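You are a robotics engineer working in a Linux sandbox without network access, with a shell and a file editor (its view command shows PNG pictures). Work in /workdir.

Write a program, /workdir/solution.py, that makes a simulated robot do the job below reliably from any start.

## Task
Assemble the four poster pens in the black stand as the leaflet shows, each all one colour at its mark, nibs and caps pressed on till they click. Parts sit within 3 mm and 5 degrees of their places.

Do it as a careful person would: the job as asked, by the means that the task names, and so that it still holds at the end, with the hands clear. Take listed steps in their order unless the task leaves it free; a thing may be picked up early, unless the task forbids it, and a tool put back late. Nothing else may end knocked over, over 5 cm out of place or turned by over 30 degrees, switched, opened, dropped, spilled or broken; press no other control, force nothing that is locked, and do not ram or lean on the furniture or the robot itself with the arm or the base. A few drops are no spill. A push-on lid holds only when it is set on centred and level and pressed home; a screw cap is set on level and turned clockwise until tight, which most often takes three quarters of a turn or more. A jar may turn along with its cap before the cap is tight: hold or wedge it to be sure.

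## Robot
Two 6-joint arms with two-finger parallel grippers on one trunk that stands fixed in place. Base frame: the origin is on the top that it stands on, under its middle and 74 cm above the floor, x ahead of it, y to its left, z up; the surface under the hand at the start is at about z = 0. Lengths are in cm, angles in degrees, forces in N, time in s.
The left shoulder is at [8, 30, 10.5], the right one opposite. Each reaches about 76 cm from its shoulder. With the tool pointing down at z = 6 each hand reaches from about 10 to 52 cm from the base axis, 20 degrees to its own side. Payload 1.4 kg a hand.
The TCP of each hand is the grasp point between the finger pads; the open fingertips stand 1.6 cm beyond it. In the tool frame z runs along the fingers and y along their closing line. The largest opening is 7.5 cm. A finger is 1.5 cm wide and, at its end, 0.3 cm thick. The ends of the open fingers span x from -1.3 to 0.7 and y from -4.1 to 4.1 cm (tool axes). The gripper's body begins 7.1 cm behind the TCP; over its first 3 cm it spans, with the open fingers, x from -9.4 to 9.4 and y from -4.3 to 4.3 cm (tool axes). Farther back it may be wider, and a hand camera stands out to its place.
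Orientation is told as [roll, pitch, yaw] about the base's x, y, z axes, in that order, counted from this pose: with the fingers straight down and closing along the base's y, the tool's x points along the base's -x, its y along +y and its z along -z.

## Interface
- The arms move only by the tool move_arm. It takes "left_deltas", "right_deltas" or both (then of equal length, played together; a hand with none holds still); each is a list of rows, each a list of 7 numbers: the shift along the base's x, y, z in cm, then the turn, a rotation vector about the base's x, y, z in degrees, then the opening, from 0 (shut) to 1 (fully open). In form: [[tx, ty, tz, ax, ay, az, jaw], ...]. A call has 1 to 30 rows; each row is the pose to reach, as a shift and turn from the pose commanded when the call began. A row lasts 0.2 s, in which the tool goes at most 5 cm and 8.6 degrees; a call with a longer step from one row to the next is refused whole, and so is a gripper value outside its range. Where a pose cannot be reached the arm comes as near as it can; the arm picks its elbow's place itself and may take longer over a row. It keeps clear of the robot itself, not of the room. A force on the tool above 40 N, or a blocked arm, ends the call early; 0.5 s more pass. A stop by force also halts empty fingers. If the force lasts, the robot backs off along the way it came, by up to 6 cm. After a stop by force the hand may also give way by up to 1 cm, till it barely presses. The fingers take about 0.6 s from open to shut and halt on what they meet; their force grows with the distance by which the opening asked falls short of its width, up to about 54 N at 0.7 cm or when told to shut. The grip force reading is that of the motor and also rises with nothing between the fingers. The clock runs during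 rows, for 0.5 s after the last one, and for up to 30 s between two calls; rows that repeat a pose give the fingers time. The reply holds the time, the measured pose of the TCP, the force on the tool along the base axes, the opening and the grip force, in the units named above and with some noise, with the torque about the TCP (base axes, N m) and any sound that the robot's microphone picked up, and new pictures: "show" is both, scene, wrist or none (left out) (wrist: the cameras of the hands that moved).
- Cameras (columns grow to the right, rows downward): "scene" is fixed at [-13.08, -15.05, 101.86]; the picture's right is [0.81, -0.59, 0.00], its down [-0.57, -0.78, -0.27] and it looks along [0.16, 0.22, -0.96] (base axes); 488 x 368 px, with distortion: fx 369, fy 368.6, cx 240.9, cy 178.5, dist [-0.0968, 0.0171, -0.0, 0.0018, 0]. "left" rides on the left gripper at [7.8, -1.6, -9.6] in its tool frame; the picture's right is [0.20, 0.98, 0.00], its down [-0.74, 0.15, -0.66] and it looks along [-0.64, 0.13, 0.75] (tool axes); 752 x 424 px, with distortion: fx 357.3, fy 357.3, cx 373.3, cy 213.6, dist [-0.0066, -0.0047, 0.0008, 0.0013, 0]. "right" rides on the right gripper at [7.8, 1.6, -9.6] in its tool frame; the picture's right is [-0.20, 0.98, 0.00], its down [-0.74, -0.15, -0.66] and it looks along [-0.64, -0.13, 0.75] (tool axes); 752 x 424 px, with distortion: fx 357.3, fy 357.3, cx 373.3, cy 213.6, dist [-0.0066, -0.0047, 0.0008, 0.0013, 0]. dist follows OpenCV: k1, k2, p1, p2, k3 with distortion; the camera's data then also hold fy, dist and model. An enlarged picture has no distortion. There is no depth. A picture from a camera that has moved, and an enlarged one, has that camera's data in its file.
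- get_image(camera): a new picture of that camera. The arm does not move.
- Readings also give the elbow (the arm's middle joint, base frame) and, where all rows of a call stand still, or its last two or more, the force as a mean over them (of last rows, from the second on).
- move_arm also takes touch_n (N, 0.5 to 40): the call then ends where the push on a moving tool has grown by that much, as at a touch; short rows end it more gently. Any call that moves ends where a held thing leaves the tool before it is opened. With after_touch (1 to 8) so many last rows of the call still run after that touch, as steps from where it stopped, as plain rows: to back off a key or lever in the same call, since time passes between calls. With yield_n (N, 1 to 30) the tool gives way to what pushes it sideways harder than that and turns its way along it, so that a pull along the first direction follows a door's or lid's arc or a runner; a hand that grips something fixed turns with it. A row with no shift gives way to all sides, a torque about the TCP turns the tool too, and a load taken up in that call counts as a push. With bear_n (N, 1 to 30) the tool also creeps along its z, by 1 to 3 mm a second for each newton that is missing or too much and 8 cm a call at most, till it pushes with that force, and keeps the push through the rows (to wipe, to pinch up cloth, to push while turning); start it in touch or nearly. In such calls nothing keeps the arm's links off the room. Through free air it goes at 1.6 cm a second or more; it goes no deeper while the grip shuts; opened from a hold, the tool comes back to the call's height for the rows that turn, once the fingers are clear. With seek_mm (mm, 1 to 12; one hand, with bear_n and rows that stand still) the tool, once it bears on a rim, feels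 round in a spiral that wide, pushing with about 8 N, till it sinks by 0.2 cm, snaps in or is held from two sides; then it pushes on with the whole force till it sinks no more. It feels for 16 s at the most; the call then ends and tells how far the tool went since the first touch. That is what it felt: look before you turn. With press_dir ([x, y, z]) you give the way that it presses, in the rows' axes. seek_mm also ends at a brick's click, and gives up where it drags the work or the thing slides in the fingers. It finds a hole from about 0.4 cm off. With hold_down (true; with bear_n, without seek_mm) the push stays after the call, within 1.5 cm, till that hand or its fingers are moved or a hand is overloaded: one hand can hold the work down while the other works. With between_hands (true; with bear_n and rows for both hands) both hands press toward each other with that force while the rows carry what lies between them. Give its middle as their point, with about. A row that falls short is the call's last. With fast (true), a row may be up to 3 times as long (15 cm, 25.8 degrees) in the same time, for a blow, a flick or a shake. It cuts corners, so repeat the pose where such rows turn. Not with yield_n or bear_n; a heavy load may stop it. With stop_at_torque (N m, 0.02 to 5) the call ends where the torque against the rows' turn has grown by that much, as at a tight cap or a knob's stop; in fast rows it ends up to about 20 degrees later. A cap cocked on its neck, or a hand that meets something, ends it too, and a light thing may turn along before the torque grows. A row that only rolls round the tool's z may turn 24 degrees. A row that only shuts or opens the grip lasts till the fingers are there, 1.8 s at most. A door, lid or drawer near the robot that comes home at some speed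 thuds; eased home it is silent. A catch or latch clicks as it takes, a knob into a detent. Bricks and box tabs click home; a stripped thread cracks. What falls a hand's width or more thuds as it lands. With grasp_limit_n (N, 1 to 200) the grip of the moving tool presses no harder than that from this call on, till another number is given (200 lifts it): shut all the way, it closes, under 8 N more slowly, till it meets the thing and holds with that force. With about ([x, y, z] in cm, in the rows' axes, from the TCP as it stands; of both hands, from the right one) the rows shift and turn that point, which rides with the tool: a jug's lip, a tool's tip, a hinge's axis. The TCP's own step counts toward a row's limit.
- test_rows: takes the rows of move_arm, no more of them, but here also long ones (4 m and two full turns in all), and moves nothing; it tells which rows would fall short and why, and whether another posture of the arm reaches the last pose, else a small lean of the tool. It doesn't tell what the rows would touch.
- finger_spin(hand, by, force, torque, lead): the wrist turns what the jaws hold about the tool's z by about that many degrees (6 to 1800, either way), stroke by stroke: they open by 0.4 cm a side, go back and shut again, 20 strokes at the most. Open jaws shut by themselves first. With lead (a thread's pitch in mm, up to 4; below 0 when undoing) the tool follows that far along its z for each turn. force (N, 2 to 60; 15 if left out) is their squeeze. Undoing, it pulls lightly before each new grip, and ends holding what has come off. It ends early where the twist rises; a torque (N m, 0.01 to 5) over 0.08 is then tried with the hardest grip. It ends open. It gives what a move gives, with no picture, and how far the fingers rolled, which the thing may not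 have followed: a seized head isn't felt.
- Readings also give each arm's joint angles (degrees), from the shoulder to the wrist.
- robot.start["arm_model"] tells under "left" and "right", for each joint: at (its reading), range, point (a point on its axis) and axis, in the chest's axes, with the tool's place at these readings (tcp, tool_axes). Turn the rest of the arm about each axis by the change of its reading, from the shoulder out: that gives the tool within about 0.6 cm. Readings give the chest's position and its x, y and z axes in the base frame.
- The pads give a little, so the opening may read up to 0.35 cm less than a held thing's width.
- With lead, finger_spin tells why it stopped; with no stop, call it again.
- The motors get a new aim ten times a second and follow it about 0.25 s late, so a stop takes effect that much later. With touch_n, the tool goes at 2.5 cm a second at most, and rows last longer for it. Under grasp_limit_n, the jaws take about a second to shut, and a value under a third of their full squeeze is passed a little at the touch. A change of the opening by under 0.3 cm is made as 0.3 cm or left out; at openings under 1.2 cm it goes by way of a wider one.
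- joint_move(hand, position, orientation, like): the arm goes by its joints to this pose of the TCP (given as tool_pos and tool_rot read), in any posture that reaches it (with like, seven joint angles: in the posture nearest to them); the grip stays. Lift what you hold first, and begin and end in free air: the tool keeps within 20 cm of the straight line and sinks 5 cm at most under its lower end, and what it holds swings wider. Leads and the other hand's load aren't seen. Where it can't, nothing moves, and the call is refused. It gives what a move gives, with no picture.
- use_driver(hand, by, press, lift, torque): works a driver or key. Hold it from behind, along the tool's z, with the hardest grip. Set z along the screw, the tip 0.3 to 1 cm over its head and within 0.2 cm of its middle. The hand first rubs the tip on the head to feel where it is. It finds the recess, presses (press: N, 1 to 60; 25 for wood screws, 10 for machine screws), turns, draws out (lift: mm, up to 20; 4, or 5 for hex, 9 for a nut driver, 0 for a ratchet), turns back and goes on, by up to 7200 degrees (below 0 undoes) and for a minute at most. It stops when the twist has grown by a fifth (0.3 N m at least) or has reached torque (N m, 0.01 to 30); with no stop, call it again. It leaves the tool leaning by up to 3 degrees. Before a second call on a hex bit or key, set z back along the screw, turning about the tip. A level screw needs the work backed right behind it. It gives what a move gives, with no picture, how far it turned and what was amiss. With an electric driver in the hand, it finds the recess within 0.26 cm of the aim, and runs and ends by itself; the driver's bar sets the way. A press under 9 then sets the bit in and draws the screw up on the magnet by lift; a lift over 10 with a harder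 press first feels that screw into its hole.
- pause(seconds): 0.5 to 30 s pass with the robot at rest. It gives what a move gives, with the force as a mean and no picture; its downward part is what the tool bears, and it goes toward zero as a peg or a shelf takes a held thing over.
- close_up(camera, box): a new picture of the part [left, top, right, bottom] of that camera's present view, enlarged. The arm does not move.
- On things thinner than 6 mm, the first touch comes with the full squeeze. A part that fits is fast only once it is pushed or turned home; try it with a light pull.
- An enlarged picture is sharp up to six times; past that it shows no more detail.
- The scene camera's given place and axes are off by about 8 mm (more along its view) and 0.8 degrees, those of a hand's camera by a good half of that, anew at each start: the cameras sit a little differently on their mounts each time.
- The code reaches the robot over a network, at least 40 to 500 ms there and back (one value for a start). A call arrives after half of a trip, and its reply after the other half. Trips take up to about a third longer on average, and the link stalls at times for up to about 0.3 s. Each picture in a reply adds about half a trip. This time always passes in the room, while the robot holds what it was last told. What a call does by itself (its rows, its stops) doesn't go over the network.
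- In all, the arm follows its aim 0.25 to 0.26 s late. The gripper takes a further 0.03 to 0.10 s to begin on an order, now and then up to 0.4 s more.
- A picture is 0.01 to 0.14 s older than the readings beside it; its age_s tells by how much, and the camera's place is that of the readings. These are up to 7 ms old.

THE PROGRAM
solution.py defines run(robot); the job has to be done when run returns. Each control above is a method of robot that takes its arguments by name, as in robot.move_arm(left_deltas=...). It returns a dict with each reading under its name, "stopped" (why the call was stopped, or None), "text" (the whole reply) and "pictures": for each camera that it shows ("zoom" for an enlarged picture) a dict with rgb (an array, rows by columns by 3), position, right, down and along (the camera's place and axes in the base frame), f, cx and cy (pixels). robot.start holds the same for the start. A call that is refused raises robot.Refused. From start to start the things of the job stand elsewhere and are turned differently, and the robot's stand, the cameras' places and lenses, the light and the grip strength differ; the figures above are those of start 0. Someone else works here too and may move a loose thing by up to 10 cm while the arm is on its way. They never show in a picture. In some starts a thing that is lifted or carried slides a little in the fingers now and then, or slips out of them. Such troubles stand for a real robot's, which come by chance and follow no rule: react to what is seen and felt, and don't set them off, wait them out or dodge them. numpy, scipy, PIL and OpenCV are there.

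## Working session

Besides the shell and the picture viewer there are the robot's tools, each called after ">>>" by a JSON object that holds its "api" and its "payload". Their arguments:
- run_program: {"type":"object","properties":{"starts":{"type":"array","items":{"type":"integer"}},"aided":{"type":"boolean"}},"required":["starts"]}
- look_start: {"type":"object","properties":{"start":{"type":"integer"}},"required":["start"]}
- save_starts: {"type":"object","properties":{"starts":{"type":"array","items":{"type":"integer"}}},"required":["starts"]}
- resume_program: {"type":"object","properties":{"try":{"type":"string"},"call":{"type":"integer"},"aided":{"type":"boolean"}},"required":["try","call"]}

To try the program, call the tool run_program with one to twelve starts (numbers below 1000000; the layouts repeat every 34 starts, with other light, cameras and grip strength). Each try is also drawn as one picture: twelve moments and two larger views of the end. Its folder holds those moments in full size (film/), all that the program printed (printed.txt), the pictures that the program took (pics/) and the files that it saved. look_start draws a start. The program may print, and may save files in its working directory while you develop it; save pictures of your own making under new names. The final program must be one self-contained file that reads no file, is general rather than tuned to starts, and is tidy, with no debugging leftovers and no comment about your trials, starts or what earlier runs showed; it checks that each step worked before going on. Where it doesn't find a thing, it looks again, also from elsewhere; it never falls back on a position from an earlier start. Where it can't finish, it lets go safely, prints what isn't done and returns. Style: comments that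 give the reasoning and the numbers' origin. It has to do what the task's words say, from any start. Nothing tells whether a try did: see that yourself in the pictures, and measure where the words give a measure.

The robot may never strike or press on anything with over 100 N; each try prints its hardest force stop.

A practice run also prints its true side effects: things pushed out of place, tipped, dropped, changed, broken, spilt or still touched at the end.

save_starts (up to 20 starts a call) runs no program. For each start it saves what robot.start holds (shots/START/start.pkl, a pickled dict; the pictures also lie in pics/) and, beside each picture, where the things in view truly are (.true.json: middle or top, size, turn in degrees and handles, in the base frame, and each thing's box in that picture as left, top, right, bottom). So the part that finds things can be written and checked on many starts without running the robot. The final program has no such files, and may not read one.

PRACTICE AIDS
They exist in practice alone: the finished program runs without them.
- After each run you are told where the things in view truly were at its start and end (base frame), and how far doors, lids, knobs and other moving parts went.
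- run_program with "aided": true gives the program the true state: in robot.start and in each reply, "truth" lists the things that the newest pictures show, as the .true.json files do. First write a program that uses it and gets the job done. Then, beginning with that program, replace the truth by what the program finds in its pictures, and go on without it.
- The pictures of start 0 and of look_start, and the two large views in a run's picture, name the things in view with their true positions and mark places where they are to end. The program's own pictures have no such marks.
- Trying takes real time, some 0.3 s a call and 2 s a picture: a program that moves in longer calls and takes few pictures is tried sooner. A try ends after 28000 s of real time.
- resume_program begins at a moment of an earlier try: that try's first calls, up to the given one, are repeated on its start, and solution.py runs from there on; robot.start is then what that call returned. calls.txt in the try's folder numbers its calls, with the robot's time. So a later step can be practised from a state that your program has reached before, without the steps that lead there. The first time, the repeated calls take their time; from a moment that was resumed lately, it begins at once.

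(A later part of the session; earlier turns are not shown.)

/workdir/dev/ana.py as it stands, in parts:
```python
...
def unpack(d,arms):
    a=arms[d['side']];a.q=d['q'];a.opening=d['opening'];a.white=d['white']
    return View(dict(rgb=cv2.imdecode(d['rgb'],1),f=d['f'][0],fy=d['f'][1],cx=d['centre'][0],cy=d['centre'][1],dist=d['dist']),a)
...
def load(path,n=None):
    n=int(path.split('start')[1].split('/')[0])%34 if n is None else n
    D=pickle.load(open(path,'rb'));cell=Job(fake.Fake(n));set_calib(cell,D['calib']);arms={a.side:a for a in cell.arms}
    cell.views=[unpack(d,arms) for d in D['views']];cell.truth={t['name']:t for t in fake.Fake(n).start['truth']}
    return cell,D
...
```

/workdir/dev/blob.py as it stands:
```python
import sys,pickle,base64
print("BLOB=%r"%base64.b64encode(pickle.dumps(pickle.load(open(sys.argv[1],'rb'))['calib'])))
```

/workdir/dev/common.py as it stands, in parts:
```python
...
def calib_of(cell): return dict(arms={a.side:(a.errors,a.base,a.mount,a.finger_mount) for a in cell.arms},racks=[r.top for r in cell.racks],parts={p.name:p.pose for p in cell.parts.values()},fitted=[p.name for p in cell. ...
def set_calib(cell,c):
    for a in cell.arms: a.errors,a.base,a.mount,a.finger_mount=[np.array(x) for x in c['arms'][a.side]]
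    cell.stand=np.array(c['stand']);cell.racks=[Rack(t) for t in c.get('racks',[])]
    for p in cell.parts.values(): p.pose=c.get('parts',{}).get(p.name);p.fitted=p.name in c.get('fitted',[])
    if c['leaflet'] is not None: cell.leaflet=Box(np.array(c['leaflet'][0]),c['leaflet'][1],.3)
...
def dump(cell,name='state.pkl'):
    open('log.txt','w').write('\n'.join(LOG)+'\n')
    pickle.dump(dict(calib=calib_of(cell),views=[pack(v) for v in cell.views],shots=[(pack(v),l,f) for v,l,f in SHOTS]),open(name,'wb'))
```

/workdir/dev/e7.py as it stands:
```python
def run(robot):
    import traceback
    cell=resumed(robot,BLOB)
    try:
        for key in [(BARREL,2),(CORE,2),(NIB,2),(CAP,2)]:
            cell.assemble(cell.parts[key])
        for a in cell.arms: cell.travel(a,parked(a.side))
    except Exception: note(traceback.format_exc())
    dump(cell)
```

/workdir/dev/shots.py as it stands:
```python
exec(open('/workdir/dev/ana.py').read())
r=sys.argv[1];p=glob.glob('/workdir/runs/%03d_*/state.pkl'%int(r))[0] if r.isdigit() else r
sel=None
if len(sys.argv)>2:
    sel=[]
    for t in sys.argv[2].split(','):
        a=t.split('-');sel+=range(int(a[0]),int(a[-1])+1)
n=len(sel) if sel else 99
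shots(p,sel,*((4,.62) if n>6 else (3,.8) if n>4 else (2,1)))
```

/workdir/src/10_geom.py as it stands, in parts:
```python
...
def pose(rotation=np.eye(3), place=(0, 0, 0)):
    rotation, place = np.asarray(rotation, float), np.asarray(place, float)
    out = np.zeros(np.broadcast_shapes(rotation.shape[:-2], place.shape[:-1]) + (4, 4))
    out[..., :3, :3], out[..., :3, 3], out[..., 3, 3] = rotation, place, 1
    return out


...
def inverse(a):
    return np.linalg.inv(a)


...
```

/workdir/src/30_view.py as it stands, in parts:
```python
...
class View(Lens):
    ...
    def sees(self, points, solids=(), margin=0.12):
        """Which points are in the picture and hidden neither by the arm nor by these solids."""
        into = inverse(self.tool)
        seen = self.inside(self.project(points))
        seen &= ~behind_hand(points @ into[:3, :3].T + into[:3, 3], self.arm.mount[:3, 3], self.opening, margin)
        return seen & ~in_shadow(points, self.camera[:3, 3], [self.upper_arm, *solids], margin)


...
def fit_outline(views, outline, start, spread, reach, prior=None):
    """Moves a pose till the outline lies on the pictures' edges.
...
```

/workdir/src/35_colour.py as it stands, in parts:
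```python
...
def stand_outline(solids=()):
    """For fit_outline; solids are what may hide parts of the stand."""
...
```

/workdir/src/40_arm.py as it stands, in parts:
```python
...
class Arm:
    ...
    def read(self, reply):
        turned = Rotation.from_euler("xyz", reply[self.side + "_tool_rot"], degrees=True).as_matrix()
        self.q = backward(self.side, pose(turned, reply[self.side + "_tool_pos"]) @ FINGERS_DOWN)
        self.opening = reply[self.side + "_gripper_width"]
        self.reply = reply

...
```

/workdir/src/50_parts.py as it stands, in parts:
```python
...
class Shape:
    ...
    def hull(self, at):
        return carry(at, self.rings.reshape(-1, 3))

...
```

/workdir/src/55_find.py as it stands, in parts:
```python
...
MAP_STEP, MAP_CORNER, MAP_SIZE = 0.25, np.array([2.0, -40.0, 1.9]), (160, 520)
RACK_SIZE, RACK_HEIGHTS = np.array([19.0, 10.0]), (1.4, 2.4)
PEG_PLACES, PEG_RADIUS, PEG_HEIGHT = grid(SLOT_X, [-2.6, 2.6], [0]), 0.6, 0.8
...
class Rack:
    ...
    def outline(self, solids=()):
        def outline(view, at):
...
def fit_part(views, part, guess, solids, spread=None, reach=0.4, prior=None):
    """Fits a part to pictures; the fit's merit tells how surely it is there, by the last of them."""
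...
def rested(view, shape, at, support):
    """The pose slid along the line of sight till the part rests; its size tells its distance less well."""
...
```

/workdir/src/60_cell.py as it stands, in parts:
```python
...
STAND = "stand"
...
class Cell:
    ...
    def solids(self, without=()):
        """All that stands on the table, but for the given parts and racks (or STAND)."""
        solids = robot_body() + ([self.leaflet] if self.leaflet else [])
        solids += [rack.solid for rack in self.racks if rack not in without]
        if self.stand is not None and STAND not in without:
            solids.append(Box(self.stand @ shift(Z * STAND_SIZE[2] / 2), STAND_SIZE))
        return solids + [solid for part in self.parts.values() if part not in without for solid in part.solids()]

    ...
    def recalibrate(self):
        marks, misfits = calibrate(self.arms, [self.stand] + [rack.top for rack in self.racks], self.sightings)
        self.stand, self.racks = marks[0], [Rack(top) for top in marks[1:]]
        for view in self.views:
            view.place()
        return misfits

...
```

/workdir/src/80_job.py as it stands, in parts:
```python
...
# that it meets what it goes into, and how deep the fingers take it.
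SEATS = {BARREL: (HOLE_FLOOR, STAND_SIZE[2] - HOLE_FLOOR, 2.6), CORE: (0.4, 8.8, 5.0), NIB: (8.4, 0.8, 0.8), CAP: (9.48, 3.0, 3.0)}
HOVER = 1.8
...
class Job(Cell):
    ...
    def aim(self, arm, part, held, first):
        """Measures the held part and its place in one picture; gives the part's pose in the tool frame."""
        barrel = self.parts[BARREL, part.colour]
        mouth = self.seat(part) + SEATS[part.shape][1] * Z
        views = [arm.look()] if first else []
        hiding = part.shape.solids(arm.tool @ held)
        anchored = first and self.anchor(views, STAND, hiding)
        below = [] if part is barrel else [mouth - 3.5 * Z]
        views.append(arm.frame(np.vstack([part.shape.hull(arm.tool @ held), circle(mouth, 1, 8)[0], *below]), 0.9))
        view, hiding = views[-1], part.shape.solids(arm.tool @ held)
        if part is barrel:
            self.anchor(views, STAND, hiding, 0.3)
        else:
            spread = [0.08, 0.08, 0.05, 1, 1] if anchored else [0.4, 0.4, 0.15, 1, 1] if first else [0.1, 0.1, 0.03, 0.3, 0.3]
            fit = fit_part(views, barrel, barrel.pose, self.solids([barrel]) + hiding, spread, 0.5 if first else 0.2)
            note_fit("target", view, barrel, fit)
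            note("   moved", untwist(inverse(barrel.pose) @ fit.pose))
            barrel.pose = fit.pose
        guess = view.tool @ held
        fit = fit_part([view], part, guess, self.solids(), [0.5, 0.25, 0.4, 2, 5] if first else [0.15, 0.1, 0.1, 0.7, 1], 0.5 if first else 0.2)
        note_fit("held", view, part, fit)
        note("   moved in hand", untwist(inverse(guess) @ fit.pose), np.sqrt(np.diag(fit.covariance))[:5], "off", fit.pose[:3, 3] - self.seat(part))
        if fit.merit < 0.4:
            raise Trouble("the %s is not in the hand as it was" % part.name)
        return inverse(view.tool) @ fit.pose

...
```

View /workdir/tmp/a.png

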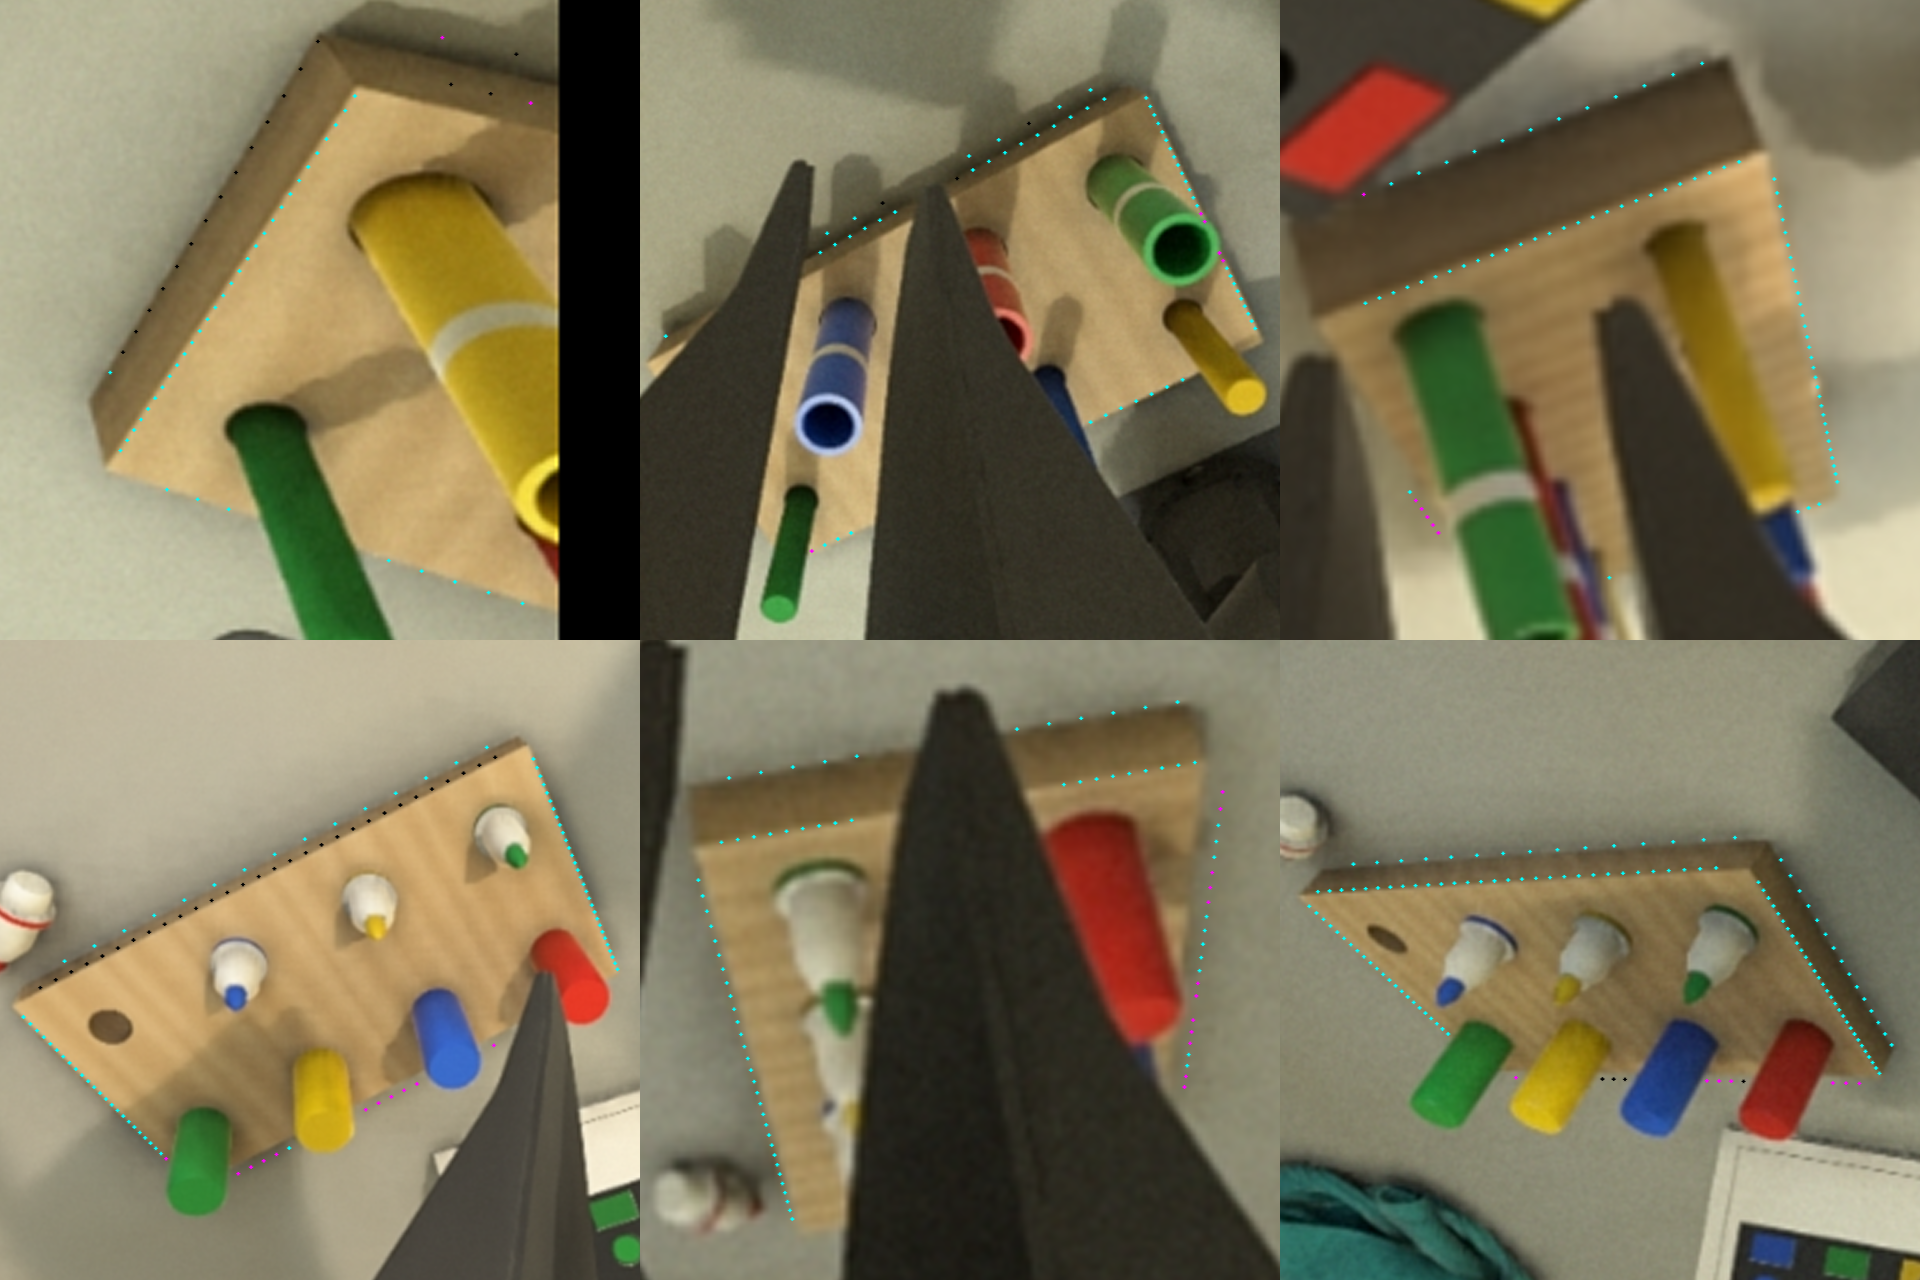

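```bash
cd /workdir && grep -h -o '{"name": "[a-z ]*rack[^}]*}' shots/*/pics/*.true.json | grep -o '"name": "[a-z ]*"\|"size": \[[^]]*\]' | paste - - | sort | uniq -c; sed -i 's/np.array(\[19.0, 10.0\])/np.array([19.0, 9.5])/' src/55_find.py
cat > tmp/v8.py <<'E'
exec(open('/workdir/dev/ana.py').read())
cell,D=load('/workdir/runs/015_start17/survey.pkl');arms={a.side:a for a in cell.arms}
set_calib(cell,pickle.load(open('/workdir/tmp/c17.pkl','rb'))['calib'])
for v in cell.views:
    f=fit_outline([v],stand_outline(cell.solids([STAND])),cell.stand,[2]*3+[6]*3,.5)
    if f.found>.8 and f.count>200: cell.sightings.append((0,v,inverse(v.camera)@f.pose,f.covariance))
for it in range(2):
  cell.sightings=[s for s in cell.sightings if s[0]==0]
  for n,rack in enumerate(cell.racks,1):
    for v in cell.views:
        f=fit_outline([v],rack.outline(cell.solids([rack])),rack.top,[.6,.6,.4,1,1,1.5],.6)
        if f.found>.8 and f.count>70: cell.sightings.append((n,v,inverse(v.camera)@f.pose,2*f.covariance))
  print([s[0] for s in cell.sightings],cell.recalibrate(),cell.stand[:3,3],[r.top[:3,3] for r in cell.racks])
Zs=[unpack(d,arms) for d in D['zooms']]
for p in cell.parts.values():
    fs=[(fit_part([v],p,p.pose,cell.solids([p]),reach=.6),v) for v in Zs if v.sees(p.shape.hull(p.pose)).mean()>.7]
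    f,v=max(fs,key=lambda f:f[0].merit);p.pose=rested(v,p.shape,f.pose,cell.support);print(p.name,f.pose[:3,3],p.pose[:3,3])
pickle.dump(dict(calib=calib_of(cell)),open('/workdir/tmp/c17b.pkl','wb'))
E
python3 tmp/v8.py; python3 dev/blob.py tmp/c17b.pkl > tmp/blob17.py
python3 - <<'E'
s=open('/workdir/src/80_job.py').read()
s=s.replace("CORE: (0.4, 8.8, 5.0)","CORE: (0.35, 8.85, 5.0)").replace("if fit.merit < 0.4:","if fit.found < 0.6:")
open('/workdir/src/80_job.py','w').write(s)
E
dev/mk.sh tmp/blob17.py dev/e7.py
```

```text
     48 "name": "barrel rack"	"size": [19.0, 9.5, 2.4]
[0, 0, 0, 0, 0, 0, 0, 0, 0, 0, 0, 0, 0, 1, 1, 1, 1, 1, 1, 1, 1, 2, 2, 2, 2, 2, 2, 2, 2, 2] [1.37 0.86 1.   1.81 1.17 2.71 1.84 1.21 2.29 2.28 2.25 1.28 1.82 2.7  1.03 1.42 3.27 1.33 1.16 1.21 6.26 1.08 0.66 1.29 1.35 0.29 1.28 0.96 1.23 1.38] [16.38 13.07  0.  ] [array([19.76, 36.02,  2.4 ]), array([ 19.89, -11.11,   1.4 ])]
[0, 0, 0, 0, 0, 0, 0, 0, 0, 0, 0, 0, 0, 1, 1, 1, 1, 1, 1, 1, 1, 2, 2, 2, 2, 2, 2, 2, 2] [1.37 0.88 0.99 1.79 1.17 2.7  1.86 1.25 2.37 2.23 2.25 1.31 1.82 2.69 1.01 1.47 3.17 1.35 1.18 1.2  6.22 0.86 0.66 1.33 1.4  0.37 1.21 0.83 1.4 ] [16.37 13.07  0.  ] [array([19.76, 36.02,  2.4 ]), array([ 19.87, -11.11,   1.4 ])]
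red barrel [22.27 33.48  0.58] [22.28 33.5   0.6 ]
yellow barrel [22.33 43.51  0.7 ] [22.37 43.49  0.6 ]
green barrel [22.69 28.59  0.6 ] [22.68 28.59  0.61]
blue barrel [22.4  38.49  0.71] [22.44 38.44  0.6 ]
red core [17.16 38.46  0.69] [17.18 38.41  0.6 ]
yellow core [17.23 28.41  0.61] [17.23 28.41  0.6 ]
green core [17.13 43.49  0.71] [17.15 43.46  0.6 ]
blue core [17.06 33.52  0.62] [17.05 33.51  0.6 ]
red nib [ 12.2  -17.44   1.16] [ 12.17 -17.46   1.12]
yellow nib [17.2  -8.62  0.65] [17.18 -8.62  0.6 ]
green nib [17.24 -3.5   0.69] [17.31 -3.58  0.6 ]
blue nib [ 17.28 -13.56   0.57] [ 17.26 -13.51   0.6 ]
red cap [22.72 -3.72  1.23] [22.55 -3.57  1.41]
yellow cap [ 22.5  -13.55   1.67] [ 22.4  -13.64   1.41]
green cap [ 22.48 -18.55   1.34] [ 22.42 -18.45   1.4 ]
blue cap [22.66 -8.72  1.22] [22.49 -8.53  1.41]
```

>>> {"api": "resume_program", "payload": {"try": "015_start17", "call": 102}}

```text
start 17: the program ran to its end; ended at 407 s after 130 calls; force stops 0; side effects: pen cap green is still touched; picture: runs/018_start17/film.png
truly, at the start (base frame, cm): iron pen stand middle [15.5, 12.7, 1.9], turned -150.0 degrees; red pen barrel middle [21.6, 33.0, 5.2], turned -90.0 degrees; red ink core middle [16.4, 38.0, 4.6], turned -90.0 degrees; yellow pen barrel middle [21.6, 43.0, 5.2], turned -90.0 degrees; yellow ink core middle [16.4, 28.0, 4.6], turned -90.0 degrees; green pen barrel middle [21.6, 28.0, 5.2], turned -90.0 degrees; blue pen barrel middle [21.6, 38.0, 5.2], turned -90.0 degrees; blue ink core middle [16.4, 33.0, 4.6], turned -90.0 degrees; red pen nib middle [12.3, -19.6, 0.7], turned -138.0 degrees; red pen cap middle [21.6, -4.0, 3.4], turned -90.0 degrees; yellow pen nib middle [16.4, -9.0, 2.7], turned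 -90.0 degrees; yellow pen cap middle [21.6, -14.0, 3.4], turned -90.0 degrees; green pen nib middle [16.4, -4.0, 2.7], turned -90.0 degrees; green pen cap middle [21.6, -19.0, 3.4], turned -90.0 degrees; blue pen nib middle [16.4, -14.0, 2.7], turned -90.0 degrees; blue pen cap middle [21.6, -9.0, 3.4], turned -90.0 degrees
truly, at the end (base frame, cm): iron pen stand middle [15.5, 12.7, 1.9], turned -150.0 degrees; red pen barrel middle [21.6, 33.0, 5.2], turned -90.0 degrees; red ink core middle [16.4, 38.0, 4.6], turned -90.0 degrees; yellow pen barrel middle [21.6, 43.0, 5.2], turned -90.0 degrees; yellow ink core middle [16.4, 28.0, 4.6], turned -90.0 degrees; green pen barrel middle [13.6, 11.0, 5.6], turned -165.0 degrees; blue pen barrel middle [21.6, 38.0, 5.2], turned -90.0 degrees; blue ink core middle [16.4, 33.0, 4.6], turned -90.0 degrees; red pen nib middle [12.3, -19.6, 0.7], turned -138.0 degrees; red pen cap middle [21.6, -4.0, 3.4], turned -90.0 degrees; yellow pen nib middle [16.4, -9.0, 2.7], turned -90.0 degrees; yellow pen cap middle [21.6, -14.0, 3.4], turned -90.0 degrees; green pen nib middle [13.6, 11.0, 11.5], turned -11.0 degrees; green pen cap middle [13.8, 10.9, 17.8], turned -65.0 degrees; blue pen nib middle [16.4, -14.0, 2.7], turned -90.0 degrees; blue pen cap middle [21.6, -9.0, 3.4], turned -90.0 degrees
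```

```bash
cd /workdir && grep -n "plan green nib" runs/018_start17/log.txt; sed -n '/plan green nib/,$p' runs/018_start17/log.txt | cut -c1-220; grep -c blocked runs/018_start17/log.txt; python3 dev/shots.py 18 8-20
```

```text
45:plan green nib left lean 19 open 2.66 cost 1.45 1.67 [0.74 0.   2.84]
plan green nib left lean 19 open 2.66 cost 1.45 1.67 [0.74 0.   2.84]
anchor rack f0.99 n84 [ 0.26  0.04  0.37 -0.23 -0.83 -0.16] [0.03 0.02 0.05]
inspect #8 green nib m0.64 f0.76 n156 [17.25 -3.62  0.63] tilt 0.3
   rested [17.23 -3.64  0.6 ]
   miss (20 2 7) (7 -5 4) (-4 40 -31) (5 -18 23) (3 -6 -9) (-7 10 -15) (1 -8 14) (4 0 14) (-3 -1 15) (2 2 9)
grip 1.24 30.4 [-0.1  -0.08  0.08]
   miss (9 -12 17) (9 -11 7) (3 14 0)
anchor stand f1.00 n116 [ 0.03  0.07  0.    0.07 -0.15  0.05] [0.02 0.03 0.04]
target #9 green barrel m0.93 f0.96 n342 [14.48 11.38  1.03] tilt 0.1
   moved [-0.09  0.    0.03  0.02  0.24  0.  ]
held #9 green nib m0.49 f0.90 n126 [14.58 11.49 12.27] tilt 2.4
   moved in hand [-0.2   0.05  0.03  0.39 -1.1   0.  ] [0.04 0.01 0.05 0.27 0.77] off [0.1  0.1  2.84]
   miss (5 -15 -14) (-3 0 8) (-5 1 -6)
target #10 green barrel m0.92 f0.94 n145 [14.46 11.35  1.04] tilt 0.1
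   moved [-0.02 -0.03  0.01 -0.   -0.02 -0.  ]
held #10 green nib m0.35 f0.83 n128 [14.51 11.4  10.66] tilt 0.4
   moved in hand [-0.03 -0.01  0.02 -0.05  0.24 -0.  ] [0.03 0.01 0.03 0.22 0.53] off [0.05 0.04 1.22]
   miss (8 -8 10) (-2 2 5) (-3 -4 -13) (-7 15 -25)
in [ 0.07 -0.15  0.25] [-0.5, -0.5, 2.8]
press 5 [ 0.19 -0.03  0.19] [-1.3, 0.0, 6.6]
press 10 [0.19 0.02 0.12] [-0.5, 0.6, 12.7]
press 14 [0.16 0.02 0.09] [0.1, 0.0, 17.2]
press 18 [ 0.24  0.2  -0.08] [0.2, -0.3, 18.1]
press 22 [ 0.11  0.28 -0.18] [-0.4, -0.7, 21.4]
  TEXT heard: snap
press 26 [ 0.13  0.54 -0.4 ] [0.0, 0.0, 23.4]
press 30 [ 0.08  0.55 -0.41] [0.8, 0.3, 26.8]
   miss (13 0 -3) (-17 -12 3)
anchor stand f1.00 n98 [-0.05  0.01 -0.    0.02 -0.06  0.23] [0.03 0.05 0.06]
check #11 green barrel m0.94 f1.00 n221 [14.44 11.4   1.11] tilt 0.1
   off [ 0.03 -0.07  0.11]
check #11 green nib m0.49 f0.87 n266 [14.4  11.46  9.57] tilt 0.2
   off [-0.05  0.06  0.06]
plan green cap left lean 25 open 3.25 cost 0.41 0.78 [-0.02  0.    2.55]
anchor rack f1.00 n34 [ 0.18  0.13  0.42 -0.14 -0.24 -0.06] [0.08 0.07 0.1 ]
inspect #12 green cap m0.88 f0.90 n97 [ 22.52 -18.57   1.43] tilt 0.5
   rested [ 22.52 -18.59   1.41]
   miss (21 1 1) (8 -7 -3) (-9 21 -35) (5 -21 70) (0 -7 27) (-1 28 -35) (-1 -6 -9) (3 10 -51) (7 -2 12) (2 -9 -8)
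grip 1.88 25.7 [ 0.02 -0.11  0.07]
   miss (4 -4 34) (-3 -2 33) (0 -6 5)
anchor stand f1.00 n41 [ 0.01  0.02  0.07 -0.01 -0.08  0.17] [0.16 0.19 0.24]
target #13 green barrel m0.00 f0.95 n39 [14.46 11.39  1.11] tilt 0.5
   moved [ 0.02 -0.01  0.    0.17  0.4  -0.  ]
held #13 green cap m0.23 f0.57 n44 [14.9  11.03 15.65] tilt 0.7
   moved in hand [ 0.22  0.07 -0.16 -0.06  1.05  0.  ] [0.29 0.05 0.18 1.64 3.  ] off [ 0.34 -0.32  5.06]
Traceback (most recent call last):
  File "solution.py", line 1840, in run
    cell.assemble(cell.parts[key])
    ~~~~~~~~~~~~~^^^^^^^^^^^^^^^^^
  File "solution.py", line 1793, in assemble
    held = self.insert(arm, part, held)
  File "solution.py", line 1720, in insert
    held = self.aim(arm, part, held, True)
  File "solution.py", line 1711, in aim
    raise Trouble("the %s is not in the hand as it was" % part.name)
<run_path>.Trouble: the green cap is not in the hand as it was

0
```

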